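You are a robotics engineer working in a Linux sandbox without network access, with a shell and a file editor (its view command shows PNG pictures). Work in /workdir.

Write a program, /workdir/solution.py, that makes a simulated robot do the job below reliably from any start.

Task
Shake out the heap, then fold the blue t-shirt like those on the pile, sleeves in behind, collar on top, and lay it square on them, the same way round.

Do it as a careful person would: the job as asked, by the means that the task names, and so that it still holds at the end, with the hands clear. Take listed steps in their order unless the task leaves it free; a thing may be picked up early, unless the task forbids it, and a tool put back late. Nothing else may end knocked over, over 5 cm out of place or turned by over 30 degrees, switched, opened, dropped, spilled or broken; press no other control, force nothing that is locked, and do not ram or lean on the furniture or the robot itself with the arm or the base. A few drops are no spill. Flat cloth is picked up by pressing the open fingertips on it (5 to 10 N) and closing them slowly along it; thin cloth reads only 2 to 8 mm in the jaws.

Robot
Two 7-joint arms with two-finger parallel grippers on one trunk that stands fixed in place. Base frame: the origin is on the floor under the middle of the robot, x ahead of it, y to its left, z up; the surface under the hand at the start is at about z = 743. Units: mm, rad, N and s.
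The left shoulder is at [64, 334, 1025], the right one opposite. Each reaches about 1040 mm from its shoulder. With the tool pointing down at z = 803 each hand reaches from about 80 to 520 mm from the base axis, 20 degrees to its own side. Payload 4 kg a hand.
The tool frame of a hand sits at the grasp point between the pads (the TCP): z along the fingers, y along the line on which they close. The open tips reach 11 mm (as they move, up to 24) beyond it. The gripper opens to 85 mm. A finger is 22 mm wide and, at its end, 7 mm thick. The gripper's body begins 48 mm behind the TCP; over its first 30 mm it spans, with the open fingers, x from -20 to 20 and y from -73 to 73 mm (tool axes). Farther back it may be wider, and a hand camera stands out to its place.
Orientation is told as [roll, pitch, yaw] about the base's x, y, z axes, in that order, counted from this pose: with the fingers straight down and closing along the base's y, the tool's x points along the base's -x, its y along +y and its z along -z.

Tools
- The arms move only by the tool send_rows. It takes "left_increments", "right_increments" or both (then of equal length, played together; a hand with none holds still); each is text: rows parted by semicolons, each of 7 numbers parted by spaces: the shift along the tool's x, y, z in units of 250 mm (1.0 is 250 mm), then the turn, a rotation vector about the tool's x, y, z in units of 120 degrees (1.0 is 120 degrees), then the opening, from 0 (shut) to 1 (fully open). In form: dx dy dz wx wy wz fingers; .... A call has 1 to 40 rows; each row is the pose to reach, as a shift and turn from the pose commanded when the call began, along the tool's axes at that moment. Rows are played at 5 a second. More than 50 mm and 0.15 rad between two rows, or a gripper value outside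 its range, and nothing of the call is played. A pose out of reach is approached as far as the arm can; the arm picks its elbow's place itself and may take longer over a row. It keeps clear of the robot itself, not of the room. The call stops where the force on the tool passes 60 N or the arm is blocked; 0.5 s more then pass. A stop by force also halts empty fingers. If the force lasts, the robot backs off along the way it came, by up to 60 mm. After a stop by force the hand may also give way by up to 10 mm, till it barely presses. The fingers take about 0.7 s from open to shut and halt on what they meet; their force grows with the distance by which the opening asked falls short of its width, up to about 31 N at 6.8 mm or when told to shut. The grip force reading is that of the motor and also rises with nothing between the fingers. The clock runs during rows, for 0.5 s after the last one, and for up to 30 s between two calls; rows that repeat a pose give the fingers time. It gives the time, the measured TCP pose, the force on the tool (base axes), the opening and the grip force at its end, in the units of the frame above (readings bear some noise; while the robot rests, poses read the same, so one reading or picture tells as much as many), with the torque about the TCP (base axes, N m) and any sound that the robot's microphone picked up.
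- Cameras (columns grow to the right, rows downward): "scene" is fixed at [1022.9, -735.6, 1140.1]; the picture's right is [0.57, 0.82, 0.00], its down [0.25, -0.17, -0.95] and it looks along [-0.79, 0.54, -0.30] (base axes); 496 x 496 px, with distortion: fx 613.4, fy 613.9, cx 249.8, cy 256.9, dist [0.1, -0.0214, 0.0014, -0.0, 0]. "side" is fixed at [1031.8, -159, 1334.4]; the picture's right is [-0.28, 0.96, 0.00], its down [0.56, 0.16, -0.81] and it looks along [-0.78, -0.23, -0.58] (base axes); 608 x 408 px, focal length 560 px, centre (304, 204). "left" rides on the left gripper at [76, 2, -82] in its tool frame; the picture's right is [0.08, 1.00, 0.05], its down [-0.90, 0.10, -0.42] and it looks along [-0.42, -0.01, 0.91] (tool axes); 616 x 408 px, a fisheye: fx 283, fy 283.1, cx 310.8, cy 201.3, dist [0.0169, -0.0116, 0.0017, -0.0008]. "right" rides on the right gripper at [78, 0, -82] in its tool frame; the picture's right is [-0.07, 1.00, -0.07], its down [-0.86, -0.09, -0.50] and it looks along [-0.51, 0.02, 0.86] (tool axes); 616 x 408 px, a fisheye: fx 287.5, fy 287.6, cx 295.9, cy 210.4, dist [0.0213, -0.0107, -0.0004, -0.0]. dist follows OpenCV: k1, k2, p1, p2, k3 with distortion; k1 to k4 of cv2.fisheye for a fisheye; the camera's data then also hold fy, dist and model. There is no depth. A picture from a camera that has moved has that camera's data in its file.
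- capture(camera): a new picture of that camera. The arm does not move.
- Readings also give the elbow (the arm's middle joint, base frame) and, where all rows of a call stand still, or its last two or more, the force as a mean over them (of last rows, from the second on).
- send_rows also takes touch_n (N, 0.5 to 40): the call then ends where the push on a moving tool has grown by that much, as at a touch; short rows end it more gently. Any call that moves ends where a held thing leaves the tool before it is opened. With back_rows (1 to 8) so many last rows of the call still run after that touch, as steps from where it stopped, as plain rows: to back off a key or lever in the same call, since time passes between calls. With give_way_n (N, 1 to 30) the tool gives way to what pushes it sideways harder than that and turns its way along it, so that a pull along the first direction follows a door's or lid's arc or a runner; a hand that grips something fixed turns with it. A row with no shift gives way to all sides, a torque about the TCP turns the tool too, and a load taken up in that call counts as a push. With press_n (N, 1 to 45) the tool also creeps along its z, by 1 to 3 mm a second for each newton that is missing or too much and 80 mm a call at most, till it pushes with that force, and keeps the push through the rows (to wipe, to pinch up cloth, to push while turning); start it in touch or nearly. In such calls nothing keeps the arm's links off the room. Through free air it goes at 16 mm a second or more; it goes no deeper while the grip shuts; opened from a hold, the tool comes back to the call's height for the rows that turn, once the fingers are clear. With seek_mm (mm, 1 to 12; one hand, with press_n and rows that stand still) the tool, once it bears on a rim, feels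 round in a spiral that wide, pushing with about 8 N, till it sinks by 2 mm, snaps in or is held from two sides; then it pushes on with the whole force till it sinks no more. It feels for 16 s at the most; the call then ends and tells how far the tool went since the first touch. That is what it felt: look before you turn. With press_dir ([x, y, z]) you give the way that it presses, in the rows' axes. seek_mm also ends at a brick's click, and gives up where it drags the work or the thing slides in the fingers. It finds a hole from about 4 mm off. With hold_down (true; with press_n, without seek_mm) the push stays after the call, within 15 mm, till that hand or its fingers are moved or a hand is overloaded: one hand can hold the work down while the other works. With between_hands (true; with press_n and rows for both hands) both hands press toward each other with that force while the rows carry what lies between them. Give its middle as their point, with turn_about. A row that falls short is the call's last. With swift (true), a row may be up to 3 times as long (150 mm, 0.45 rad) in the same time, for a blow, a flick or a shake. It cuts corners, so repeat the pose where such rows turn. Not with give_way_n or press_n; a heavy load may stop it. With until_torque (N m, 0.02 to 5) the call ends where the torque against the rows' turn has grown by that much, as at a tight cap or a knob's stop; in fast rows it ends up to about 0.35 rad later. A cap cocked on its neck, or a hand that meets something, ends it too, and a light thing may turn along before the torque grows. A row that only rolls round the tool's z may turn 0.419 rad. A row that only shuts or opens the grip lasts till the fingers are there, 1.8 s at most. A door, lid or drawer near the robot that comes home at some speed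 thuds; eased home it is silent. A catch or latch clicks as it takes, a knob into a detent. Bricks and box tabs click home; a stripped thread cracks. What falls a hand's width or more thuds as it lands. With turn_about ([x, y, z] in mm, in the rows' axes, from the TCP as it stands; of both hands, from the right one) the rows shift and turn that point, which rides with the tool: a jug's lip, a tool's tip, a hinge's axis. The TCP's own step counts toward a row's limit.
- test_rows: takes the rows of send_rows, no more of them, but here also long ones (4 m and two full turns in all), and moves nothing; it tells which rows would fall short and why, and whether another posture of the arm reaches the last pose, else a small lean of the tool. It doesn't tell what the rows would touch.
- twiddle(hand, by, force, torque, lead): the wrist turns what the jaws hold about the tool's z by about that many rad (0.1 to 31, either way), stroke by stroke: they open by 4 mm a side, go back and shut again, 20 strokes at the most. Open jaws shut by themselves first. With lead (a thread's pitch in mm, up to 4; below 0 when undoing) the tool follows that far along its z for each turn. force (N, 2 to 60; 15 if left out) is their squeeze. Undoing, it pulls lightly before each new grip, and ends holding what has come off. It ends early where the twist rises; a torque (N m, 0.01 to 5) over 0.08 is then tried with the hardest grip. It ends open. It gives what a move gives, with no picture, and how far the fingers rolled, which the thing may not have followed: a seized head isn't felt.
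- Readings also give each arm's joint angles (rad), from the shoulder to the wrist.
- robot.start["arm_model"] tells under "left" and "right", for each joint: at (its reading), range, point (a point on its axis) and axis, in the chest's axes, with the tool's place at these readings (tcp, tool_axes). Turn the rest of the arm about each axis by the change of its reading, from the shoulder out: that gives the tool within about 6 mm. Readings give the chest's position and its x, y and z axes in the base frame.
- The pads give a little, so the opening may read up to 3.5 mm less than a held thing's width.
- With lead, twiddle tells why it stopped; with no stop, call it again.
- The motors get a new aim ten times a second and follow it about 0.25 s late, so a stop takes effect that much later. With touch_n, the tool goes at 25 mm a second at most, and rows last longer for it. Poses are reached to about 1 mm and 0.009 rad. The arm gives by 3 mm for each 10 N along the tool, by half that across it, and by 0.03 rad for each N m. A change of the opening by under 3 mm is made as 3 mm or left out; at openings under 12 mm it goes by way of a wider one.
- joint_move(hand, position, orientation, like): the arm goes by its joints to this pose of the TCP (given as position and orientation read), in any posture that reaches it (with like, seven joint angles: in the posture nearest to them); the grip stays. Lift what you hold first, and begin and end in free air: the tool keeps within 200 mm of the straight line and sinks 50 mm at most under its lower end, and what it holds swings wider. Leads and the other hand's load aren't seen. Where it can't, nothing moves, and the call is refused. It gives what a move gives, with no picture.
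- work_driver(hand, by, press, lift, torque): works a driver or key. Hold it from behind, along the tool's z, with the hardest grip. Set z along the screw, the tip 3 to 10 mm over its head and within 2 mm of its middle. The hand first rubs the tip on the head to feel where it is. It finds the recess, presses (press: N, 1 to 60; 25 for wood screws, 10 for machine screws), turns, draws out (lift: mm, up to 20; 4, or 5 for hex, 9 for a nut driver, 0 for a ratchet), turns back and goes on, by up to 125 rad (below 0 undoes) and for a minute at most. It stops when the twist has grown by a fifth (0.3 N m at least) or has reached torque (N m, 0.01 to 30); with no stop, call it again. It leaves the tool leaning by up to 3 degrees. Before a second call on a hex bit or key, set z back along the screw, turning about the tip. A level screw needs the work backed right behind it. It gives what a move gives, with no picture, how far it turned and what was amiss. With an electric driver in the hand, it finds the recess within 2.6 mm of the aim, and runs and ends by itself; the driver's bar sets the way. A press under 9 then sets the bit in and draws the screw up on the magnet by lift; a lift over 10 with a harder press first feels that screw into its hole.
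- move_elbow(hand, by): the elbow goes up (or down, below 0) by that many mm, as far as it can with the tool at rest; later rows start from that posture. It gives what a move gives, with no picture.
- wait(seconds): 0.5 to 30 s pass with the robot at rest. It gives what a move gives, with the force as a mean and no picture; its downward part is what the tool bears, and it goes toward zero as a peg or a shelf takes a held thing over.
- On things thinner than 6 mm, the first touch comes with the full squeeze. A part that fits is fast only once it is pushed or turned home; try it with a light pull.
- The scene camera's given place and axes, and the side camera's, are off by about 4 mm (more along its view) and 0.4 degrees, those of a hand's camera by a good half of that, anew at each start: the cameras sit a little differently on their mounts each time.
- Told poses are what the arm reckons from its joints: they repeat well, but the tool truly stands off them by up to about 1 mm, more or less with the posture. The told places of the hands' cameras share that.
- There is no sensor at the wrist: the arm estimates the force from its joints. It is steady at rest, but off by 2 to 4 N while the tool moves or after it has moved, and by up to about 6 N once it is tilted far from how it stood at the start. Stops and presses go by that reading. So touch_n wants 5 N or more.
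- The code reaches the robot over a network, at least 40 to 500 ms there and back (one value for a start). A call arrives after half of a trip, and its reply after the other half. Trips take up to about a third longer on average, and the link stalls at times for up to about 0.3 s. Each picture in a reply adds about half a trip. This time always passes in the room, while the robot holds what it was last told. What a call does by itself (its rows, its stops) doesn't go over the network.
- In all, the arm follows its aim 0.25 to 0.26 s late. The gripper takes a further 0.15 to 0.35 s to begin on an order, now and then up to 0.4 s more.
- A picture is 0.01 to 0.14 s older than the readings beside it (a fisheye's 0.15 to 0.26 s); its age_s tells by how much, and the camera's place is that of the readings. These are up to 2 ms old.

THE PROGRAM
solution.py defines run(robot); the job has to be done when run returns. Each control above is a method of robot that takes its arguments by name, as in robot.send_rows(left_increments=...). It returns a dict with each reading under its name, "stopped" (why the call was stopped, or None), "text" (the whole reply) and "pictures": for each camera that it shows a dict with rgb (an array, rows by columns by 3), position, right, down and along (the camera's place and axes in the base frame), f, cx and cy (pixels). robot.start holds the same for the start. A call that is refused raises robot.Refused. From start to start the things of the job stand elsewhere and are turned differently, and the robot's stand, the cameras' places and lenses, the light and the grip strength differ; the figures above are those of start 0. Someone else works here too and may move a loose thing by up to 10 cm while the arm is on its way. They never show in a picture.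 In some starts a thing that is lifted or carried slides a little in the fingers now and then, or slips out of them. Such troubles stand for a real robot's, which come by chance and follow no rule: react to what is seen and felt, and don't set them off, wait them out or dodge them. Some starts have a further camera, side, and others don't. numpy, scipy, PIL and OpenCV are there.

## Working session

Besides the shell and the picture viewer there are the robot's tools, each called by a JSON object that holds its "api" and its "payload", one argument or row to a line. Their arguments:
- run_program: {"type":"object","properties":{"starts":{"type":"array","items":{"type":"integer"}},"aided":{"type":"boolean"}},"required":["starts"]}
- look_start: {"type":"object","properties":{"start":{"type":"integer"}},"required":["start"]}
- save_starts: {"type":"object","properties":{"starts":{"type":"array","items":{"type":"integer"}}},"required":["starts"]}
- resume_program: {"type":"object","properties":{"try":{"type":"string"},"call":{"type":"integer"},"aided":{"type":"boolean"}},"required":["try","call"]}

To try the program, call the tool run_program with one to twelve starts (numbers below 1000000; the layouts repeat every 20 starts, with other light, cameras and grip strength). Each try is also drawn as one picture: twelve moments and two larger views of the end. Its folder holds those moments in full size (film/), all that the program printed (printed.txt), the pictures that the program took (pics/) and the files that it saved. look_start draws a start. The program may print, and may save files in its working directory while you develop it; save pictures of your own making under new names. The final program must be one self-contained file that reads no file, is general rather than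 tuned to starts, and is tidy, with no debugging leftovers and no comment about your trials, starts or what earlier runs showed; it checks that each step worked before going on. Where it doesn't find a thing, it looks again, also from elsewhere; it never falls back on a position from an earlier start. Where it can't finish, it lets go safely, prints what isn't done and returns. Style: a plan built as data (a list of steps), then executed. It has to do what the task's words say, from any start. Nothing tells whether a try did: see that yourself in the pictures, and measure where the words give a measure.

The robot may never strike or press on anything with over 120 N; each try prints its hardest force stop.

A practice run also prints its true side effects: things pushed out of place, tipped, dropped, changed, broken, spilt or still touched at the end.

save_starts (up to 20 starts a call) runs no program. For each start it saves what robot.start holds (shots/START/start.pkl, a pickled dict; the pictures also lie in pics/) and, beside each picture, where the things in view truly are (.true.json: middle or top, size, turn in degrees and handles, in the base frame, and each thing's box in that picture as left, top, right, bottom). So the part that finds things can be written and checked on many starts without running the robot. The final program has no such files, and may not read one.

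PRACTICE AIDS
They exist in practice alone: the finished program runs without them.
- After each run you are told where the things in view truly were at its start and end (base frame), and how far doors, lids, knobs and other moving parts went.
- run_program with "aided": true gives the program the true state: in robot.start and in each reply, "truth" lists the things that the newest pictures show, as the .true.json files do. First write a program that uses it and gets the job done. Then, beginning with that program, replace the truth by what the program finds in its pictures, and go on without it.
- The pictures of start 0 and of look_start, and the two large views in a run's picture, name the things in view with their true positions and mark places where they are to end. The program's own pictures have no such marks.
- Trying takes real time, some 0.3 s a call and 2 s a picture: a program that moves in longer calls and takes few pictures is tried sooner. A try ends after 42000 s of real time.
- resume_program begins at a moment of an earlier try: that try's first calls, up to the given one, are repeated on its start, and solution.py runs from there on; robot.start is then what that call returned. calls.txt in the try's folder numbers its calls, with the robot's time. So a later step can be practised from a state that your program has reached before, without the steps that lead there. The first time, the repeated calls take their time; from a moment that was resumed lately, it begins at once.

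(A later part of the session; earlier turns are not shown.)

```bash
cd /workdir; sed -n 800,1200p dev/main.py
```

```text
        held = [hand for hand in HANDS if arms.holds(hand)]
        for hand in HANDS:
            if hand not in held[-1:]:
                arms.let_go(hand)
                aside = arms.shoulder[hand][:2] + ((400, -40) if hand == 'left' else (350, -450))
                arms.move({hand: arms.reach(hand, at(aside, self.table + 300), gap=OPEN)})
        if 'right' in held:
            arms.gripping = ('right',)
            self.trail()
        elif held:
            track = self.room_for(hanging_outline(HOLDS[1]), 380)
            arms.move(*({'left': arms.reach('left', at(track.place(-20, v), self.table + height))} for v, height in ((330, 480), (60, 30))))
            arms.let_go('left')

    # Choosing how to spread the shirt.

    def lies_ready(self, fit, tries):
        """Whether the shirt is flat on its front with the collar near; after a few tries, drooping sleeves will do."""
        shirt = self.shirt
        up = unit(fit.matrix[1])
        body = Frame(np.array([0, 200, 1]) @ fit.matrix, angle(up))
        aside, ahead = body.local(fit.collar.origin)
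        self.body = Frame(body.place(aside / 2, ahead - NECK[1]), body.direction)
        hem, waist, sleeve = np.minimum(*(shirt.half_widths(self.body, side, (30, 200, SLEEVE_GRIP)) for side in (1, -1)))
        note('fit', self.count, fit.misfit, shirt.openness, shirt.face_up, np.degrees(angle(-up)), aside, hem, waist, sleeve)  # DEV
        slack = np.clip(tries - 1, 0, 2)
        return (fit.misfit < 5.0 + 0.3 * slack and abs(aside) < 10 + 2 * slack and sleeve > (150 if slack else 175)
                and min(hem, waist) > 135 and shirt.openness > 0.89 and not shirt.face_up and abs(wrap(angle(-up) - FACING)) < 0.25)

    def candidate_grips(self, fit, history):
        """Pairs of grips, the most promising first, each with its hold if the pattern is recognised."""
        shirt = self.shirt
        holds = [hold for hold, _ in history]
        for hold in HOLDS:
            if fit.misfit < hold.misfit and shirt.openness > 0.63 and holds[-2:] != [hold, hold]:
                try:
                    yield [shirt.pattern_grip(fit, point) for point in hold[:2]], hold
                except Setback:
                    continue
        if holds.count(None) > 4:
            return
        corners = [c for c in shirt.corners() if self.table_edge.local(c)[1] > 10]
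        pairs = list(permutations(corners, 2))
        if not history:
            pairs = sorted((p for p in pairs if distance(*p) > 280), key=lambda p: -distance(*p))
        else:
            last = history[-1][1]
            hem_wide = [200 < distance(*places) < 310 for _, places in history]
            if hem_wide[-1] and not any(hem_wide[-2:-1]):
                pairs.sort(key=lambda p: distance(p, last).sum())
            else:
                pairs = [p for p in pairs if distance(p, last).max() > 90]
                if holds.count(None) == 3:
                    pairs.sort(key=lambda p: -(p[0] + p[1]) @ heading(FACING))
                else:
                    pairs.sort(key=lambda p: distance(p[0], last[0]))
                    pairs.sort(key=lambda p: 2 * distance(p, last[0]).min() + abs(distance(*p) - 290)
                               + 100 * abs(wrap(angle(p[1] - p[0]) - FACING, np.pi)))
        for pair in pairs[:10]:
            yield [shirt.corner_grip(corner) for corner in pair], None

    # Folding.

    def fold_over(self, grip, start, end, outward, height):
        """Pinches the cloth with the right hand and lays it over in an arc from start to end."""
        arms = self.arms
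        arms.pinch({'right': self.grasp_pose('right', *grip, slack=0.5)})
        held = arms.pose['right']
        radius = distance(start, end) / 2
        swing = -1.7 * wrap(held.turn + np.pi / 2 - angle(outward), np.pi)
        way = []
        for t in np.linspace(0, 1, max(5, int(radius / 16)) + 1):
            spot = start + (end - start) * (1 - np.cos(np.pi * t)) / 2
            z = self.table + 0.5 * radius * np.sin(np.pi * t) + 12 + t * (height - 12)
            way.append({'right': arms.reach('right', at(spot, z), held.turn + swing * t, held.lean + outward * 0.5 * t)})
        arms.move(*way)
        opened = arms.pose['right']._replace(gap=40.0)
        arms.release({'right': opened}, {'right': opened.shifted(at(outward * -20, 70))})

    def fold_sleeve(self, side, v, line, height):
        """Lays what lies beyond the fold line at v onto the back."""
        body = self.body
        outward = body.left * side
        edge = self.shirt.edge_point(body.place(side * self.shirt.half_widths(body, side, [v])[0], v), outward)
        spot, over = edge - outward * 23, side * body.local(edge)[0] - line
        note('sleeve', v, over)  # DEV
        self.fold_over((spot, unit(outward - body.ahead * 0.25), 30.0), spot + body.ahead * 5,
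                       spot + body.ahead * 8 - outward * max(2 * over - 60, over + 12), outward, height)

    def fold_corner(self, side, corner, line):
        """Lays a corner of the hem onto the back."""
        body = self.body
        outward = body.left * side
        spot, over = self.shirt.edge_point(corner + body.ahead * 20, outward), side * body.local(corner)[0] - line
        hem = body.local(self.shirt.edge_point(body.place(0, 10), -body.ahead))[1]
        inset = max(5, BOARD_RIM + 34 - self.pile.box.beyond(spot))
        note('corner', over, hem, inset)  # DEV
        self.fold_over((spot - outward * inset, outward, 34.0), spot - outward * (inset + 13),
                       body.place(side * (max(line - over - 19, 26) + inset), hem + 27), outward, 16)

    def narrow_pair(self, spots, closing, gap):
        """Poses for both hands close together, the left one leaning away from the right."""
        spots = sorted(spots, key=lambda spot: -spot[1])
        return {hand: self.grasp_pose(hand, spot, closing, gap, slack=0.2, splay=splay)
                for hand, spot, splay in zip(HANDS, spots, (SPLAY, 0.0))}

    def lay_on_pile(self, aim):
        """Lays the hanging packet down from its fold on, with its middle at aim, and spreads out the pinched ridge."""
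        arms, pair = self.arms, Pair(self.arms, SPLAY)
        target = Frame(aim, self.pile.box.direction)

        def station(v, height, pitch=0.0, gap=0.0):
            return pair.at(target.place(0, v - self.packet.length / 2), self.seat + height, target.direction, pitch, gap)
        arms.move(station(0, HANG + 45), step=30, rest=3)
        arms.move(station(5, HANG), station(HANG, 34, 0.2), station(HANG, 4), step=20)
        arms.release(*(station(HANG + gap / 2, 4, gap=gap) for gap in np.linspace(10, 80, 8)), rest=2)
        arms.move(station(HANG + 40, 120, gap=80), step=25)

    # The steps of the plan.

    def look_around(self):
        pictures = []
        for spot in SEARCH_SPOTS:
            pictures.append(self.look(spot))
            view = len(pictures) > 2 and find_folded(pictures[-1], self.table + 40)
            rough = view and self.view_pile(view[0].origin, self.table + 40)
            self.pile = rough and self.view_pile(rough.box.origin, rough.top)
            if self.pile:
                break
        else:
            raise Setback('no pile of folded shirts was found')
        self.keep('all', pictures + self.last_views)  # DEV
        colour, steep = mosaic([picture.flatten(self.table) for picture in pictures])
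        cloth = is_blue(colour) & WORK_AREA
        self.table_edge = find_table_edge(colour, steep) or Frame((MAP_X[cloth].min() - 40, 0), 0.0)
        bare = (ndimage.distance_transform_edt(~cloth & (steep > 0.7)) * CELL > 100) & (self.table_edge.local(MAP)[1] > 80)
        if not bare.any():
            raise Setback('there is no free place on the table')
        spots = MAP[bare]
        self.table = self.feel(spots[np.argmin(distance(spots, SEARCH_SPOTS[1]))], NOMINAL_TABLE + 30, NOMINAL_TABLE - 40)
        self.seat = self.feel(self.pile.box.origin, self.pile.top + 35, self.pile.top - 20)
        note('table', self.table, self.seat, self.table_edge.origin, self.table_edge.direction)  # DEV

    def shake_out(self):
        bare = self.check_pile()
        try:
            self.survey(height=12)
            self.take_corner()
        except Setback:
            if bare or self.arms.gripping:
                raise
            self.take_off_pile()
        self.trail()

    def spread(self):
        history = []
        for _ in range(14):
            self.check_pile()
            fit = self.survey().fit()
            if self.lies_ready(fit, [hold for hold, _ in history].count(BY_SHOULDERS)):
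                return
            if _ >= 10: break  # DEV
            for grips, hold in self.candidate_grips(fit, history):
                try:
                    poses = self.pair_poses(*grips)
                except Setback:
                    continue
                note('HOLD', hold and HOLDS.index(hold), len(history))  # DEV
                history.append((hold, self.lay_out(poses, hold)))
                break
            else:
                note('HOLD trail')  # DEV
                self.take_corner()
                self.trail()
                history = []
        raise Setback('the shirt does not come to lie flat')

    def fold_side(self, side, height):
        line = self.pile.box.width / 2 - 1
        stations = np.arange(196, 400, 20)
        for moves in range(7):
            body = self.body
            u, v = body.local(self.shirt.points)
            corner = np.argmax(np.where(v < 185, side * u - 0.3 * v, -np.inf))
            over = self.shirt.half_widths(body, side, stations) - line
            corner_out = side * u[corner] - line > (9 if moves < 3 else 16)
            other_side = self.shirt.half_widths(body, -side, (100, 150, 200))
            note('side', side, self.shirt.half_widths(body, side, np.arange(30, 391, 40)))  # DEV
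            if over.min() < -22:
                break
            if over.max() < 26 and not corner_out:
                return
            try:
                if over[stations == SLEEVE_GRIP] > 50:
                    self.fold_sleeve(side, SLEEVE_GRIP, line, height)
                elif corner_out:
                    self.fold_corner(side, self.shirt.points[corner], line)
                else:
                    self.fold_sleeve(side, min(stations[over.argmax()], 370), line, height + 5)
            except Slip:
                note('SLIP')  # DEV
                self.arms.let_go('right')
            dragged = np.median(other_side - self.survey().half_widths(body, -side, (100, 150, 200)))
            self.body = Frame(body.place(side * dragged, 0), body.direction)
            note('dragged', dragged)  # DEV
        raise Setback('a side is not folded straight')

    def fold_top(self):
        arms, body, shirt = self.arms, self.body, self.shirt
        left, right = (shirt.half_widths(body, side, (30, 80, 300, 375)) for side in (1, -1))
        lower, upper = ((left - right) / 2).reshape(2, 2).mean(1)
        hem = Frame(np.mean([shirt.edge_point(body.place(lower + u, 10), -body.ahead) for u in (-60, 60)], axis=0), angle(-body.ahead))
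        spots = [shirt.edge_point(body.place(upper + u, 410), body.ahead) + hem.ahead * 22 for u in (-69, 69)]
        arms.pinch(self.narrow_pair(spots, hem.ahead, 36.0), toward=hem.ahead)
        pair = Pair(arms, SPLAY)
        start, end = pair.centre, hem.place(0, -10)

        def station(v, height):
            return pair.at(end + hem.ahead * v, self.table + height, hem.direction, -0.3, 24)
        arms.move(*(pair.at(start + (end - start) * (1 - np.cos(np.pi * t)) / 2,
                            self.table + distance(start, end) / 3 * np.sin(np.pi * t) + 25 * t,
                            pair.facing + wrap(hem.direction - pair.facing) * t, -0.3 * t) for t in np.linspace(0.1, 1, 10)))
        # Sweeping on with the fingers ajar unrolls the collar.
        arms.release(station(0, 22), rest=2)
        arms.move(station(52, 18), station(55, 100), step=25)
        self.expected = hem.place(0, -80)

    def inspect(self):
        shirt, others = self.survey(height=14), self.pile.box
        packet = self.packet = Box(shirt.outline, angle(-self.body.ahead))
        note('packet', packet.origin, np.degrees(wrap(packet.direction - self.body.direction, np.pi)), packet.width, packet.length, area(shirt.mask) / packet.width / packet.length, shirt.face_up and np.array(packet.local(shirt.motif)))  # DEV
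        if abs(packet.width - others.width - 9) > 19 or abs(packet.length - others.length - 11) > 16:
            raise Setback('the folded shirt is not the size of the others')
        if area(shirt.mask) < 0.82 * packet.width * packet.length:
            raise Setback('the folded shirt is not square')
        if not shirt.face_up or distance(packet.local(shirt.motif), (0, packet.length / 2 - 126)) > 17:
            raise Setback('the collar does not lie flat in the middle')

    def stack(self):
        arms, packet = self.arms, self.packet
        if not self.check_pile():
            raise Setback('the top of the pile is not bare')
        grip = HANG - packet.length / 2
        arms.pinch(self.narrow_pair([packet.place(u, grip + 28) for u in (68, -68)], packet.ahead, 56.0), toward=-packet.ahead)
        pair = Pair(arms, SPLAY)
        arms.move(*(pair.at(packet.place(0, grip - back), self.table + height, pair.facing)
                    for back, height in ((30, 90), (120, HANG + 110))), step=30)
        self.lay_on_pile(self.pile.box.origin)

    def square(self):
        arms, box, packet = self.arms, self.pile.box, self.packet
        aim, wanted = box.origin, box.place(*packet.local(self.shirt.motif))
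        for tries_left in (2, 1, 0):
            seen = self.view_pile(box.origin, self.pile.top + 35)
            self.keep('top', self.last_views); self.snap('side', 'scene')  # DEV
            if not seen or seen.top < self.pile.top + 12:
                raise Setback('the shirt does not lie on the pile')
            off = seen.motif - wanted
            note('motif', np.array(box.local(seen.motif)), np.array(box.local(seen.box.origin)), np.array(box.local(box.origin + off)), np.degrees(wrap(seen.box.direction - box.direction, np.pi / 2)), box.beyond(seen.box.points).max())  # DEV
            if np.linalg.norm(off) < 13 or not tries_left:
                break
            lying = Frame(box.origin + off, box.direction)
            arms.pinch({hand: arms.reach(hand, at(lying.place(u, HANG + 28 - packet.length / 2), self.seat), box.direction - np.pi / 2,
                                         -box.left * splay, 56.0)
                        for hand, u, splay in zip(HANDS, (68, -68), (SPLAY, 0.0))}, toward=-box.ahead)
            aim = aim - 0.7 * off
            self.lay_on_pile(aim)
        if np.linalg.norm(off) > 17 or box.beyond(seen.box.points).max() > 20:
            raise Setback('the shirt does not lie square on the pile')


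def hanging_outline(hold):
    """The outline that a shirt laid out from a hold will have, counted from the left hand's grip."""
    outline, inset = resample(PATTERN, 15), 0
    if hold.left[1] != SHOULDER[1]:
        outline[:, 0], inset = np.clip(outline[:, 0], -185, 185), 15
    u, v = Frame(hold.left, facing_of(np.array(hold.left), hold.right)).local(outline)
    return np.column_stack([u + inset, v * np.sign(v.mean()) - 22])


# What is to be done, by which action with which arguments, and to which step a setback leads back.
Step = namedtuple('Step', 'what action arguments back_to')
PLAN = [
    Step('find the pile and the table', Job.look_around, (), 0),
    Step('shake out the heap', Job.shake_out, (), 1),
    Step('spread the shirt on its front', Job.spread, (), 2),
    Step('fold in the first sleeve', Job.fold_side, (-1, 17), 2),
    Step('fold in the second sleeve', Job.fold_side, (1, 25), 2),
    Step('fold the top over, collar up', Job.fold_top, (), 1),
    Step('see that it is folded like the others', Job.inspect, (), 1),
    Step('lay it on the pile', Job.stack, (), 1),
    Step('set it square', Job.square, (), 1),
]
MOST_SETBACKS = 8
MOST_SETBACKS = 3  # DEV


def run(robot):
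    job = Job(robot)
    index = setbacks = 0
    while index < len(PLAN):
        step = PLAN[index]
        note('STEP', step.what)  # DEV
        try:
            step.action(job, *step.arguments)
            index += 1
        except (Setback, robot.Refused) as trouble:
            print(f'Could not {step.what}: {trouble}.')
            note('SETBACK', trouble); job.snap('scene', 'side')  # DEV
            if 'straight' in str(trouble) or 'size' in str(trouble): index += 1; continue  # DEV
            if index > 2 or 'lie flat' in str(trouble): setbacks = 99  # DEV
            for _ in range(3):
                try:
                    job.put_down()
                    break
                except (Setback, robot.Refused) as more:
                    print(f'While letting go: {more}.')
            setbacks += 1
            if setbacks >= MOST_SETBACKS:
                print('Not done: ' + '; '.join(rest.what for rest in PLAN[index:]) + '.')
                return
            index = step.back_to
    print('The shirt lies folded on the pile.')
```

```bash
cd /workdir; cat dev/h.py; echo ------; cat dev/x5.py; echo ------; cat dev/x4.py; echo -----; cat dev/mk.sh dev/sum.sh dev/top.py dev/tv.py; ls; ls runs 2>/dev/null | tail
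```

```text
def setup(robot,table,edge,slope,pile,folded=True):
    job=Job(robot); job.table=table; job.table_edge=Frame((edge,-500),slope)
    job.pile=job.view_pile(np.array(pile,float),table+40)
    job.expected=np.array(pile)+(60,-380); s=job.survey()
    b=Box(s.outline,FACING+np.pi); job.body=Frame(b.place(0,-b.length/2-8),b.direction); note('strip',b.width,b.length)
    return job
def T(job,tag,*cams,fr=None):
    for c in cams or('scene',): r=job.arms.robot.capture(camera=c)
    for t in r.get('truth') or []:
        if t['name']=='blue t-shirt':
            fr=fr or job.body
            note('  T',tag,[[int(v) for v in (*fr.local(np.array(c[:2])),c[2]-job.table)] for c in t['own_corners'][:2]+[t['neck'],job.arms.pose['right'].tips]],t['top_z']-job.table)
def hem(self,back):
        arms, body, shirt = self.arms, self.body, self.shirt
        left, right = (shirt.half_widths(body, side, (50, 230, 300, 375)) for side in (1, -1))
        middle = (left - right) / 2
        apart = np.clip((left[0] + right[0]) / 2 - 16, 64, 72)
        spots = [shirt.edge_point(body.place(middle[0] + side * apart, 10), -body.ahead) + body.ahead * 23 for side in (1, -1)]
        self.collar = np.mean([shirt.edge_point(body.place(middle[1:].mean() + u, 405), body.ahead) for u in (-25, 25)], axis=0)
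        arms.pinch(self.narrow_pair(spots, body.ahead, 32.0))
        pair = Pair(arms, SPLAY)
        start, end, facing = pair.centre + body.ahead * 16, self.collar - body.ahead * back, angle(-body.ahead)
        arms.move(*(pair.at(start + (end - start) * (1 - np.cos(np.pi * t)) / 2 + (pair.centre - start) * (1 - t) ** 3,
                            self.table + 0.4 * distance(start, end) * np.sin(np.pi * t) + 35 * t,
                            pair.facing + wrap(facing - pair.facing) * t) for t in np.linspace(0.1, 1, 10)))
        arms.release(pair.at(end, self.table + 35, facing, gap=40), pair.at(end + body.ahead * 10, self.table + 100, facing, gap=40))
        self.expected = body.place(0, 320)
        packet = Box(self.survey(height=14).outline, body.direction)
        note('packet', np.array(body.local(packet.origin)), np.degrees(wrap(packet.direction - body.direction)), packet.width, packet.length, np.array(body.local(self.collar)))
        T(self,'hem','side','scene')
------
def run(robot):
    self=job=setup(robot,743.0,290,0,(521,-49))
    self.seat = self.feel(self.pile.box.origin, self.pile.top + 35, self.pile.top - 20); note('seat',self.seat)
    job.fold_top()
    try: job.inspect()
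    except Setback as e: note(e)
    job.stack()
    self.shirt.motif=self.shirt.motif+self.packet.left*-12+self.packet.ahead*10
    try: job.square()
    except Setback as e: note(e)
------
def run(robot):
    self=job=setup(robot,743.0,290,0,(521,-49)); arms,body,shirt=job.arms,job.body,job.shirt
    box, top = self.pile.box, self.pile.top
    left, right = (shirt.half_widths(body, side, (50, 300, 375)) for side in (1, -1)); mids=(left-right)/2; mid=mids[1:].mean()
    spots=[shirt.edge_point(body.place(mid+side*69,410),body.ahead)-body.ahead*21 for side in (1,-1)]
    hem=np.mean([shirt.edge_point(body.place(mids[0]+side*60,10),-body.ahead) for side in (1,-1)],axis=0)
    pk=Frame(hem,angle(-body.ahead))
    arms.pinch(self.narrow_pair(spots, body.ahead, 36.0), toward=-body.ahead)
    pair = Pair(arms, SPLAY)
    start,end,facing=pair.centre,pk.place(0,8),pk.direction
    arms.move(*(pair.at(start + (end - start) * (1 - np.cos(np.pi * t)) / 2,
                            self.table + 0.33 * distance(start, end) * np.sin(np.pi * t) + 25 * t,
                            pair.facing + wrap(facing - pair.facing) * t,-0.3*t) for t in np.linspace(0.1, 1, 10)))
    note('leans',[arms.pose[h].lean for h in HANDS])
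    arms.release(pair.at(end, self.table + 22, facing,-0.3, gap=24),rest=2)
    arms.move(pair.at(pk.place(0,60), self.table + 18, facing,-0.3, gap=24), pair.at(pk.place(0,65), self.table + 100, facing,-0.3, gap=24),step=25)
    self.expected=pk.place(0,-80)
    s=self.survey(height=14); packet = Box(s.outline, pk.direction)
    note('packet', np.array(pk.local(packet.origin)), np.degrees(wrap(packet.direction - pk.direction)), packet.width, packet.length)
    T(job,'book','side','scene',fr=pk)
    G=56; u0=pk.local(packet.origin)[0]
    poses=self.narrow_pair([pk.place(u0+side*68,-38+G/2) for side in (1,-1)],pk.ahead,G)
    arms.pinch(poses,toward=-pk.ahead)
    T(job,'pinched','side','right',fr=pk)
    pair = Pair(arms, SPLAY)
    end=packet.local(pair.centre)[1]; hang=end+packet.length/2
    note('hang',hang,end)
    def station(v, height, pitch=0.0, gap=0.0):
        return pair.at(box.place(0, v), top + height, box.direction, pitch, gap)
    arms.move(pair.at(pair.centre - pk.ahead * 30, self.table + 90, pair.facing),
              pair.at(pair.centre - pk.ahead * 120, self.table + hang + 110, pair.facing), step=30)
    T(job,'lifted','side','scene',fr=pk)
    arms.move(station(end-hang, hang + 55,0.3), step=30, rest=3)
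    arms.move(station(end-hang+5, hang +10,0.3), station(end, 45, 0.6), station(end, 22, 0.5), step=20)
    T(job,'laid','right','scene',fr=box)
    arms.move(station(end, 15, 0.0),step=20)
    arms.release(*[station(end+g/2, 15, 0, g) for g in (10,20,30,40,50,60,70,70,70)])
    T(job,'opened','right','scene',fr=box)
    arms.move(station(end + 35, 130, 0, 70), step=25)
    self.view_pile(box.origin, self.pile.top + 40); self.keep('top', self.last_views); T(job,'end','scene','side',fr=box)
-----
cd /workdir
if [ "$1" = final ]; then grep -v '# DEV$' dev/main.py | cat -s > /tmp/s.py; grep -v '# DEV$' dev/main.py > solution.py; else cat dev/main.py $1 > solution.py; fi
python3 -m py_compile solution.py
for d in /workdir/runs/$1*; do echo "== ${d##*/} $(grep -o ' R[0-9]* ' $d/log.txt | tail -1)"; grep -E '^(fit|HOLD|width|SETBACK|pair)' $d/log.txt | awk '/^fit/{printf "\n #%s m%.1f a%s %s",$2,$3,$4,substr($5,1,1)} /^pair/{sub(/.*\] /,""); f=$1} /^HOLD/{printf " >%s/%s f%d",$2,$3,f} /^width/{printf " w%d",$2} /^SETBACK/{printf " !%s",$NF}' | tr -d '\n' | sed 's/None//g'; echo; done
"""top.py pkl... : true state of the stacked shirt in the pile's frame"""
import sys,pickle,json,numpy as np
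sys.path.insert(0,'/workdir/dev')
from main import Frame
def pile_frame(f):
    n=int(f.split('start')[1].split('/')[0])%20
    T=[t for t in json.load(open(f'/workdir/shots/{n}/pics/000_left.true.json'))['things'] if t['name'].startswith('folded')][0]
    return Frame(T['centre'][:2],np.radians(T['yaw']+90)),T
if __name__=='__main__':
  for f in sys.argv[1:]:
    cams,table=pickle.load(open(f,'rb')); fr,T=pile_frame(f)
    t=[t for t in cams[0]['truth'] if t['name']=='blue t-shirt'][0]
    L=lambda p: [int(round(v)) for v in fr.local(np.array(p[:2]))]
    print(f[5:-4],'box',[L(c) for c in t['corners']],'own',[L(c) for c in t['own_corners']],'N',L(t['neck']),'top',int(t['top_z']-table-49),t['lies_open'])
  if len(sys.argv)==2: print(t,T)
"""tv.py COLS SIZE pkl... : top views of the pile, in the pile's frame (1 px = 300/SIZE mm)"""
import sys,pickle,numpy as np,cv2
sys.path.insert(0,'/workdir/dev')
from top import pile_frame
from mont import mont
def view(f,S,z=None):
    cams,table=pickle.load(open(f,'rb')); fr,T=pile_frame(f); c=cams[0]
    g=(np.arange(S)-S/2)*-320/S; V,U=np.meshgrid(g,g,indexing='ij')
    P=fr.origin+U[...,None]*fr.left+V[...,None]*fr.ahead
    rays=np.dstack([P,np.full(U.shape,table+(z or 75))])-c['position']
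    x,y,d=(rays@c[k] for k in('right','down','along')); off=np.hypot(x,y)+1e-9; th=np.arctan2(off,d)
    s=th*np.polyval([*c['dist'][::-1],1],th**2)/off
    im=cv2.remap(c['rgb'][...,::-1],(c['f']*x*s+c['cx']).astype('f4'),(c['fy']*y*s+c['cy']).astype('f4'),cv2.INTER_CUBIC).copy()
    px=lambda u,v:(int(S/2-u*S/320),int(S/2-v*S/320))
    cv2.rectangle(im,px(94.5,114.5),px(-94.5,-114.5),(0,255,0),1)
    for t in c.get('truth') or []:
        if t['name']=='blue t-shirt':
            for n,p in zip('hhssN',t['own_corners']+[t['neck']]): cv2.putText(im,n,tuple(np.add(px(*fr.local(np.array(p[:2]))),(-4,4))),0,0.45,(0,255,255),1)
    cv2.putText(im,f[5:-4].replace('_start',':'),(3,14),0,0.5,(0,0,255),1)
    return im
if __name__=='__main__':
    S=int(sys.argv[2]); mont([view(f,S) for f in sys.argv[3:]],'/workdir/dev/o.png',int(sys.argv[1]),S,S)
__pycache__
dev
pics
runs
shots
solution.py
start0
023_start92
023_start94
023_start96
023_start97
023_start98
023_start99
024_start60
025_start60
026_start60
027_start60
```

```bash
cd /workdir; cat dev/fake.py; cat dev/sub.py dev/dbg.py dev/mont.py
```

```text
"""Kinematic stand-in with drawn pictures and a scripted cloth: catches crashes and unreachable poses."""
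import pickle, json, numpy as np, sys, os, importlib.util, inspect, cv2
from scipy.spatial.transform import Rotation as Rot
sp=importlib.util.spec_from_file_location('sol','/workdir/solution.py'); m=importlib.util.module_from_spec(sp); sp.loader.exec_module(m)
D=np.diag([-1.,1,-1])
class Fake:
    class Refused(Exception): pass
    def __init__(s,n=0):
        s.start=pickle.load(open(f'/workdir/shots/{n}/start.pkl','rb')); s.n=n
        T={t['name']:t for t in json.load(open(f'/workdir/shots/{n}/pics/000_left.true.json'))['things'][::-1]}
        s.cur=dict(s.start); s.table=T['pile board']['foot_top_z'][0]
        s.pile=m.Frame(T['pile board']['centre'][:2],np.radians(T['pile board']['yaw']+90))
        s.edge=[(290,0),(277,0),(320,.05),(345,.11),(280,0),(320,.02),(260,-.08),(370,.11),(240,-.1),(300,.04),(255,-.09),(295,-.05),(360,.11),(250,-.12),(335,.03),(365,.12),(385,.13),(350,.11),(310,.05),(310,0)][n]
        s.poly=np.array([(-80,-90),(90,-70),(70,90),(-70,70)])+s.pile.origin+(0,-330); s.motif=None; s.top=49; s.kv=-5
        c=s.start['pictures']['right']; p,R=s.tool('right'); s.mount={k:R.T@(np.array(c[k])-(p if k=='position' else 0)) for k in('position','right','down','along')}
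        v,u=np.indices(c['rgb'].shape[:2]); x,y=(u-c['cx'])/c['f'],(v-c['cy'])/c['fy']; r=np.hypot(x,y)+1e-9; th=r
        for _ in range(5): th=r/np.polyval([*c['dist'][::-1],1],th**2)
        s.rays=np.dstack([x/r*np.sin(th),y/r*np.sin(th),np.cos(th)])
    def tool(s,h): return np.array(s.cur[h+'_position']),Rot.from_euler('xyz',s.cur[h+'_orientation']).as_matrix()@D
    def move_elbow(s,**kw): return s.cur
    def test_rows(s,**kw): return {'text':'every row is in reach'}
    def send_rows(s,swift=False,touch_n=None,**kw):
        s.cur=dict(s.cur); s.cur['stopped']=None; lens=set()
        for h in ('left','right'):
            t=kw.get(h+'_increments')
            if not t: continue
            rows=np.array([[float(v) for v in r.split()] for r in t.split(';')]); assert len(rows)<=40; lens.add(len(rows)); assert 0<=rows[:,6].min() and rows[:,6].max()<=1
            p,R=p0,R0=s.tool(h)
            for r in rows:
                q=p0+R0@r[:3]*250; Q=R0@Rot.from_rotvec(r[3:6]*np.radians(120)).as_matrix()
                k=3 if swift else 1
                assert np.linalg.norm(q-p)<=50*k and Rot.from_matrix(R.T@Q).magnitude()<=0.15*k,(h,np.linalg.norm(q-p),Rot.from_matrix(R.T@Q).magnitude())
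                p,R=q,Q
                if touch_n and (p[2]<s.table+24 or p[2]>1000 and np.linalg.norm(p-p0)>25):
                    s.cur['stopped']='the force on the tool changed by as much as was asked'; p[2]=max(p[2],s.table+24); break
            s.cur[h+'_position']=list(p); s.cur[h+'_orientation']=list(Rot.from_matrix(R@D).as_euler('xyz')); s.cur[h+'_gripper_width']=round(max(4,r[6]*85),1)
        assert len(lens)==1
        s.cur['clock']+=len(rows)*.2+.7
        return s.cur
    def capture(s,camera):
        if camera!='right': return s.cur
        c=dict(s.start['pictures']['right']); p,R=s.tool('right')
        for k,v in s.mount.items(): c[k]=R@v+(p if k=='position' else 0)
        d=s.rays@np.array([c['right'],c['down'],c['along']]); e=c['position']
        on=lambda z: e[:2]+d[...,:2]*((z-e[2])/np.minimum(d[...,2],-1e-3))[...,None]
        im=np.zeros(d.shape,'u1')+np.array((150,145,130),'u1'); P=on(s.table); im[P[...,0]<s.edge[0]+(-500-P[...,1])*s.edge[1]]=220
        def rect(f,z,w,l,col,v0=0): u,v=f.local(on(s.table+z)); im[(abs(u)<w/2)&(abs(v-v0)<l/2)]=col
        rect(s.pile,8,230,280,(170,120,80))
        if s.poly is not None:
            g=cv2.fillPoly(np.zeros(m.MAP_X.shape,'u1'),[np.column_stack(m.to_cell(s.poly)[::-1])],1); im[g[m.to_cell(on(s.table+6))]>0]=(50,100,170)
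            if s.motif is not None: rect(m.Frame(s.motif,0),6,50,50,(240,120,40))
        rect(s.pile,s.top,178,212,(50,100,170)); rect(s.pile,s.top,50,50,(240,120,40),s.kv); rect(s.pile,s.top,6,40,(200,200,220),s.kv-70)
        return dict(s.cur,pictures={'right':dict(c,rgb=im)})
def play(n):
    f=Fake(n); real=m.Job.survey; rel=m.Arms.release; st=m.Job.nudge; last={}
    def release(a,*w,**k):
        last.update({h:a.pose[h].tips[:2] for h in m.HANDS})
        S=inspect.stack(); fr=S[2] if S[1].function=='let_go' else S[1]
        if fr.function=='stack': f.poly=None; f.top=90; f.kv=-40
        change(fr)
        return rel(a,*w,**k)
    def stroke(j,a,b): f.kv+=22; st(j,a,b)
    def change(fr):
        L=fr.frame.f_locals; j=L['self']
        if fr.function=='trail': t=m.Frame(last['right'],m.FACING); f.poly=np.array([t.place(*q) for q in((-20,0),(150,70),(370,70),(400,-60),(150,-70))]); f.motif=None
        if fr.function=='lay_out':
            t=m.Frame(last['left'],m.FACING); hold=L['hold'] or (m.HOLDS[int(os.environ.get('H',[1,4,3,7,5,9,1][n%7]))] if last.get('n') else None); last['n']=1
            if hold:
                u,v=m.Frame(hold[0],m.angle(np.subtract(*hold[:2]))-np.pi/2).local(np.vstack([m.PATTERN,m.MOTIF])); k_=np.sign(v.mean())
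                W=np.array([t.place(x+(0 if hold[0][1]==399 else 15),y*k_-22) for x,y in zip(u,v)]); f.poly=W[:-1]; f.motif=W[-1] if k_>0 else None
            else: f.poly=np.array([t.place(*q) for q in((15,-15),(-130,270),(-330,140),(-440,-10))])
        if fr.function in('fold_over','fold_hem'):
            u,v=j.body.local(m.resample(f.poly,10))
            if fr.function=='fold_hem': v=np.maximum(v,192)
            else: k_=np.sign(L['outward']@j.body.left); u=k_*np.minimum(k_*u,np.where((v<60)&(L['height']==25),125,90))
            f.poly=np.array([j.body.place(*q) for q in zip(u,v)])
    m.Arms.release=release; m.Job.nudge=stroke
    m.run(f); m.Job.survey=real; m.Arms.release=rel; m.Job.nudge=st
if __name__=='__main__':
    for n in map(int,sys.argv[1:]):
        os.system(f'rm -rf /tmp/fk/{n}'); os.makedirs(f'/tmp/fk/{n}'); os.chdir(f'/tmp/fk/{n}'); print(n,end=' '); play(n)
def sub(*pairs,f='/workdir/dev/main.py'):
    s=open(f).read()
    for a,b in zip(pairs[::2],pairs[1::2]):
        assert s.count(a)==1,(s.count(a),a)
        s=s.replace(a,b)
    open(f,'w').write(s)
_pp=Job.pair_poses
def pp(self,*g):
    try: return _pp(self,*g)
    except Setback as e:
        note('no pair',g[0][0],g[1][0],e); raise
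Job.pair_poses=pp
import sys, cv2, numpy as np, glob, os
def mont(files, out, cols=3, w=616, h=408):
    ims=[]
    for f in files:
        im=cv2.imread(f) if isinstance(f,str) else f
        s=min(w/im.shape[1],h/im.shape[0]); im=cv2.resize(im,None,fx=s,fy=s,interpolation=cv2.INTER_AREA if s<1 else cv2.INTER_CUBIC)[:h,:w]
        c=np.zeros((h,w,3),np.uint8); c[:im.shape[0],:im.shape[1]]=im
        if isinstance(f,str): cv2.putText(c,os.path.basename(f)[:-4],(3,14),0,0.5,(0,0,255),1)
        ims.append(c)
    while len(ims)%cols: ims.append(ims[0]*0)
    cv2.imwrite(out,np.vstack([np.hstack(ims[i:i+cols]) for i in range(0,len(ims),cols)]))
if __name__=='__main__':
    cols,w,h=map(int,sys.argv[1:4]); mont(sys.argv[4:],'dev/o.png',cols,w,h)
```

```bash
cd /workdir; ls runs/026_start60 runs/026_start60/pics runs/027_start60 runs/027_start60/pics | head -120; grep -v '^  [0-9]' runs/026_start60/log.txt; echo; cat runs/027_start60/log.txt | cut -c1-200 | head -70
```

```text
runs/026_start60:
calls.txt
film
film.png
log.txt
map01.pkl
map02.pkl
pics
printed.txt
solution.py

runs/026_start60/pics:
200_right.json
200_right.png
203_right.json
203_right.png
205_right.json
205_right.png
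207_right.json
207_right.png
209_right.json
209_right.png
212_right.json
212_right.png
223_right.json
223_right.png
224_side.json
224_side.png
225_scene.json
225_scene.png
231_side.json
231_side.png
232_right.json
232_right.png
234_side.json
234_side.png
235_scene.json
235_scene.png
238_right.json
238_right.png
239_scene.json
239_scene.png
242_right.json
242_right.png
243_scene.json
243_scene.png

runs/027_start60:
calls.txt
film
film.png
log.txt
map01.pkl
map02.pkl
pics
printed.txt
solution.py
top03.pkl
top04.pkl
top05.pkl

runs/027_start60/pics:
200_right.json
200_right.png
203_right.json
203_right.png
205_right.json
205_right.png
207_right.json
207_right.png
209_right.json
209_right.png
212_right.json
212_right.png
226_right.json
226_right.png
228_right.json
228_right.png
230_right.json
230_right.png
244_right.json
244_right.png
246_right.json
246_right.png
258_right.json
258_right.png
260_right.json
260_right.png
272_right.json
272_right.png
275_right.json
275_right.png
untwist right [0.094, 0.243, -0.576, 1.55, 0.187, 1.044, -0.148] None
pile [521.1 -47.1] -19.79 177.14 216.28 781.05 [  2.6 -20.5]
 truth map 1 [[732, -245, 753], [765, -345, 764], [458, -468, 774], [512, -485, 766], [408, -531, 750]] 0.54 786.00
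strip 194.53 438.92
  elbows 0.39 -0.02 None
leans [array([ 0.1, -0.7]), array([ 0.1, -0.2])]
 truth map 2 [[724, -232, 745], [770, -344, 752], [745, -280, 752], [745, -336, 751], [808, -261, 747]] 0.31 788.00
packet [  2.7 -54.7] 2.42 202.95 236.22
  T book [[73, 6, 2], [-44, -19, 9], [2, 58, 4], [22, -112, 330]] 45.00
  elbows 0.28 0.07 None
  T pinched [[68, -34, 4], [-47, -35, 9], [5, 22, 10], [-65, -38, -1]] 41.00
hang 134.82 16.71
  T lifted [[70, -155, 242], [-45, -157, 246], [10, -118, 204], [-65, -158, 244]] 274.00
  T laid [[72, 21, 61], [-47, 18, 64], [5, 73, 51], [-68, 16, 60]] 92.00
  T opened [[72, 32, 55], [-47, 35, 59], [5, 101, 51], [-68, 51, 53]] 87.00

  301 R1 l[465, 293, 1043] e1 F-0.6 w82.7 J0.8,1.4,0.2 r[487, -70, 1073] e0 F0.2 w85.0 J1.5,1.2,0.6 
untwist right [0.094, 0.243, -0.576, 1.55, 0.187, 1.044, -0.148] None
  308 R6 l[465, 293, 1043] e1 F-0.5 w82.7 J0.8,1.4,0.2 r[482, -220, 1073] e0 F-0.2 w85.0 J-0.4,1.0,-0.0 
pile [521.1 -47.1] -19.79 177.14 216.28 781.11 [  2.7 -20.5]
  311 R8 l[465, 293, 1043] e0 F0.4 w82.7 J0.8,1.4,0.2 r[542, -422, 1073] e1 F-0.4 w85.0 J-0.2,1.0,-0.0 
  313 R10 l[465, 293, 1043] e0 F-0.3 w82.7 J0.8,1.4,0.2 r[441, -506, 1073] e1 F-1.2 w85.0 J-0.1,1.0,0.0 
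  315 R12 l[465, 293, 1043] e0 F-0.5 w82.7 J0.8,1.4,0.2 r[635, -278, 1073] e1 F-0.4 w85.0 J-0.4,1.1,-0.1 
 truth map 1 [[732, -245, 753], [765, -345, 764], [458, -468, 774], [512, -485, 766], [408, -531, 750]] 0.54 786.00
strip 194.61 438.25
  318 R14 r[521, -47, 816] e1 F-0.5 w0.0 J-0.4,1.0,-0.3 
  321 R16 r[521, -47, 761] e31 F0.6 w0.0 J-0.4,0.9,-0.3 stopped in row 8 (right hand): the force on the tool changed by as much as was asked; the 
  322 R18 r[521, -47, 892] e1 F-1.2 w0.0 J-0.4,1.2,-0.2 
seat 791.55
  327 R21 l[395, -465, 812] e6 F-0.2 w36.3 J0.4,1.0,0.0 r[471, -580, 812] e2 F-0.8 w36.3 J-0.0,0.8,-0.4 
  elbows 0.37 -0.00 None
  331 R25 l[395, -465, 777] e5 F0.9 w36.3 J0.4,0.9,0.0 r[471, -580, 777] e2 F-0.6 w36.3 J0.0,0.7,-0.4 
  333 R49 l[410, -455, 742] e6 F5.5 w2.0 J0.4,0.8,0.1 r[486, -570, 742] e6 F8.8 w7.0 J-0.0,0.7,-0.5 
  338 R101 l[713, -245, 768] e2 F0.6 w2.0 J0.0,0.9,0.8 r[790, -360, 768] e1 F-0.6 w6.6 J0.1,1.4,-1.0 
  340 R120 l[713, -245, 765] e3 F0.9 w24.2 J0.0,0.9,0.8 r[790, -360, 765] e0 F-0.3 w23.8 J0.1,1.4,-1.0 
  342 R136 l[759, -215, 843] e3 F-0.6 w24.2 J0.0,1.0,0.9 r[836, -329, 843] e1 F-1.6 w23.8 J0.1,1.3,-1.0 
  346 R139 l[465, 293, 1043] e2 F-0.6 w85.0 J0.6,1.4,0.2 r[654, -341, 1073] e1 F-0.1 w84.6 J-0.2,1.1,-0.1 
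 truth map 2 [[724, -231, 747], [769, -343, 751], [719, -294, 755], [732, -347, 752], [791, -274, 745]] 0.30 786.00
packet [ 700.5 -335.1] 1.95 202.75 230.67 0.93 [-10.5  -2.9]
  348 R141 l[465, 293, 1043] e2 F-1.0 w85.0 J0.6,1.4,0.2 r[487, -68, 1073] e2 F-2.2 w84.6 J-0.4,1.0,-0.1 
  350 R143 l[465, 293, 1043] e2 F-1.0 w85.0 J0.6,1.4,0.2 r[483, -218, 1073] e1 F-2.2 w84.6 J-0.3,1.0,-0.0 
pile [520.8 -46.7] -19.79 177.78 217.11 780.25 [  2.5 -21. ]
  355 R148 l[706, -247, 812] e3 F-1.6 w56.2 J0.3,1.0,0.2 r[786, -357, 812] e0 F-0.9 w55.4 J0.1,1.5,-0.9 
  elbows 0.28 0.06 None
  358 R154 l[706, -247, 777] e3 F0.4 w56.2 J0.3,0.9,0.2 r[786, -357, 777] e1 F1.0 w55.4 J0.1,1.4,-0.9 
  361 R197 l[684, -263, 742] e8 F5.3 w10.1 J0.3,0.8,0.2 r[764, -373, 742] e10 F8.2 w8.6 J0.1,1.3,-0.9 
  364 R239 l[587, -334, 997] e1 F-1.0 w9.8 J0.3,1.1,0.0 r[666, -444, 997] e2 F-1.6 w8.6 J0.0,1.6,-0.7 
  368 R305 l[435, 56, 981] e2 F0.7 w9.4 J-0.1,1.2,1.7 r[389, -72, 981] e1 F-0.8 w8.2 J0.0,1.2,-2.3 
  371 R361 l[571, 8, 796] e4 F7.1 w9.4 J-0.1,1.0,1.8 r[525, -120, 796] e6 F7.7 w8.2 J0.1,0.8,-2.2 
  374 R402 l[608, -6, 796] e1 F1.2 w80.0 J-0.1,1.1,1.7 r[562, -134, 796] e4 F7.6 w81.1 J0.1,0.9,-2.2 
  376 R418 l[608, -6, 912] e1 F-0.1 w80.0 J-0.0,1.3,1.6 r[562, -134, 912] e1 F-1.3 w80.0 J0.1,1.2,-2.2 
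  380 R421 l[465, 293, 1043] e2 F-0.2 w82.7 J0.5,1.4,0.1 r[487, -68, 1073] e1 F-0.2 w82.7 J-0.5,1.1,-0.1 
  382 R422 l[465, 293, 1043] e2 F-0.1 w82.7 J0.5,1.4,0.1 r[482, -217, 1073] e1 F0.8 w82.7 J-0.4,1.0,-0.0 
pile [516.8 -40.1] -23.07 204.60 222.33 811.21 [-10.1   0.8]
 truth top 3 [[592, 6, 795], [540, -104, 810], [558, -33, 806], [512, -70, 801], [608, -75, 794]] 0.29 833.00
motif [-5.4 -5.8] [ 4.8 -6. ] [ 17.2 -12.9] -3.28 17.33
  388 R427 l[591, 19, 862] e1 F1.0 w56.2 J-0.1,1.2,1.8 r[545, -109, 862] e1 F-0.3 w56.2 J0.0,1.0,-2.3 
  elbows -0.07 0.01 None
  391 R429 l[591, 19, 827] e2 F0.5 w56.2 J-0.1,1.1,1.8 r[545, -109, 827] e0 F-0.3 w56.2 J-0.0,0.9,-2.3 
  394 R484 l[564, 28, 792] e4 F3.3 w10.1 J-0.1,1.0,1.9 r[518, -100, 792] e10 F12.5 w9.4 J0.0,0.8,-2.3 
  396 R535 l[440, 42, 981] e1 F-0.4 w10.1 J-0.1,1.2,1.7 r[394, -86, 981] e1 F-0.7 w9.0 J-0.1,1.2,-2.3 
  400 R596 l[575, -7, 796] e6 F5.9 w10.1 J-0.1,1.0,1.8 r[529, -135, 796] e7 F10.6 w9.0 J-0.0,0.8,-2.3 
  402 R646 l[613, -20, 796] e1 F1.2 w80.3 J-0.1,1.1,1.8 r[567, -148, 796] e3 F7.5 w81.5 J-0.0,0.9,-2.2 
  404 R660 l[613, -20, 912] e1 F-0.2 w80.0 J-0.1,1.3,1.7 r[567, -148, 912] e1 F1.1 w80.3 J-0.0,1.1,-2.2 
  409 R662 l[465, 293, 1043] e2 F-0.5 w83.1 J0.6,1.4,0.1 r[487, -68, 1073] e0 F-1.4 w83.1 J-0.7,1.1,-0.2 
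  411 R664 l[465, 293, 1043] e2 F-0.4 w83.1 J0.6,1.4,0.1 r[482, -217, 1073] e1 F-1.6 w83.1 J-0.5,1.0,-0.0 
pile [511.8 -70.7] -20.43 216.30 200.72 811.42 [-8.7 15.5]
 truth top 4 [[603, -30, 798], [543, -139, 811], [568, -69, 809], [522, -105, 801], [598, -113, 794]] 0.27 837.00
motif [-34.6  15.1] [-25.7  -0.3] [-12.   8.] -0.64 45.53
  416 R668 l[601, -16, 862] e2 F0.2 w56.2 J-0.1,1.2,1.7 r[555, -144, 862] e1 F-0.1 w57.3 J-0.1,1.0,-2.3 
  elbows -0.08 -0.07 None
  419 R673 l[601, -16, 827] e1 F0.4 w56.2 J-0.1,1.2,1.8 r[555, -144, 827] e0 F-1.2 w57.3 J-0.1,0.9,-2.3 
  422 R730 l[574, -6, 792] e5 F6.3 w10.1 J-0.1,1.0,1.9 r[528, -134, 792] e9 F13.6 w9.4 J-0.1,0.8,-2.4 
  425 R788 l[437, 52, 981] e1 F-0.1 w10.1 J-0.1,1.2,1.8 r[391, -76, 981] e1 F0.5 w9.0 J-0.2,1.2,-2.3 
  428 R860 l[573, 3, 796] e2 F4.3 w9.8 J-0.1,1.0,1.9 r[527, -125, 796] e5 F6.9 w9.0 J-0.1,0.8,-2.4 
  431 R923 l[610, -10, 796] e1 F1.2 w80.3 J-0.1,1.1,1.8 r[564, -138, 796] e4 F6.7 w81.1 J-0.1,0.9,-2.3 
  432 R944 l[610, -10, 912] e1 F-0.7 w80.3 J-0.0,1.3,1.7 r[564, -138, 912] e1 F-0.9 w80.0 J-0.1,1.2,-2.3 
  437 R947 l[465, 293, 1043] e1 F-1.1 w83.1 J0.5,1.3,0.1 r[487, -68, 1073] e1 F-1.1 w83.1 J-0.8,1.0,-0.2 
  439 R949 l[465, 293, 1043] e1 F-1.3 w83.1 J0.5,1.3,0.2 r[482, -217, 1073] e2 F0.0 w83.1 J-0.7,1.0,-0.0 
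pile [513.3 -61.8] -23.36 208.77 204.45 809.21 [-7.9 12.1]
 truth top 5 [[598, -20, 796], [542, -131, 810], [563, -57, 809], [519, -96, 801], [587, -104, 794]] 0.27 838.00
motif [-25.5   9.7] [-16.8  -1.9] [-2.9  2.6] -3.57 35.50
the shirt does not lie square on the pile
```

```bash
cd /workdir; python3 dev/tv.py 2 560 runs/026_start60/top*.pkl runs/027_start60/top03.pkl 2>&1 | tail -3; ls runs/027_start60/*.pkl
```

```text
    cams,table=pickle.load(open(f,'rb')); fr,T=pile_frame(f); c=cams[0]
                           ~~~~^^^^^^^^
FileNotFoundError: [Errno 2] No such file or directory: 'runs/026_start60/top*.pkl'
runs/027_start60/map01.pkl
runs/027_start60/map02.pkl
runs/027_start60/top03.pkl
runs/027_start60/top04.pkl
runs/027_start60/top05.pkl
```

```bash
cd /workdir; R=runs/026_start60/pics; python3 dev/mont.py 3 616 408 $R/223_right.png $R/224_side.png $R/232_right.png $R/234_side.png $R/238_right.png $R/242_right.png runs/027_start60/pics/226_right.png runs/027_start60/pics/244_right.png runs/027_start60/pics/246_right.png
```

```text
(no output)
```

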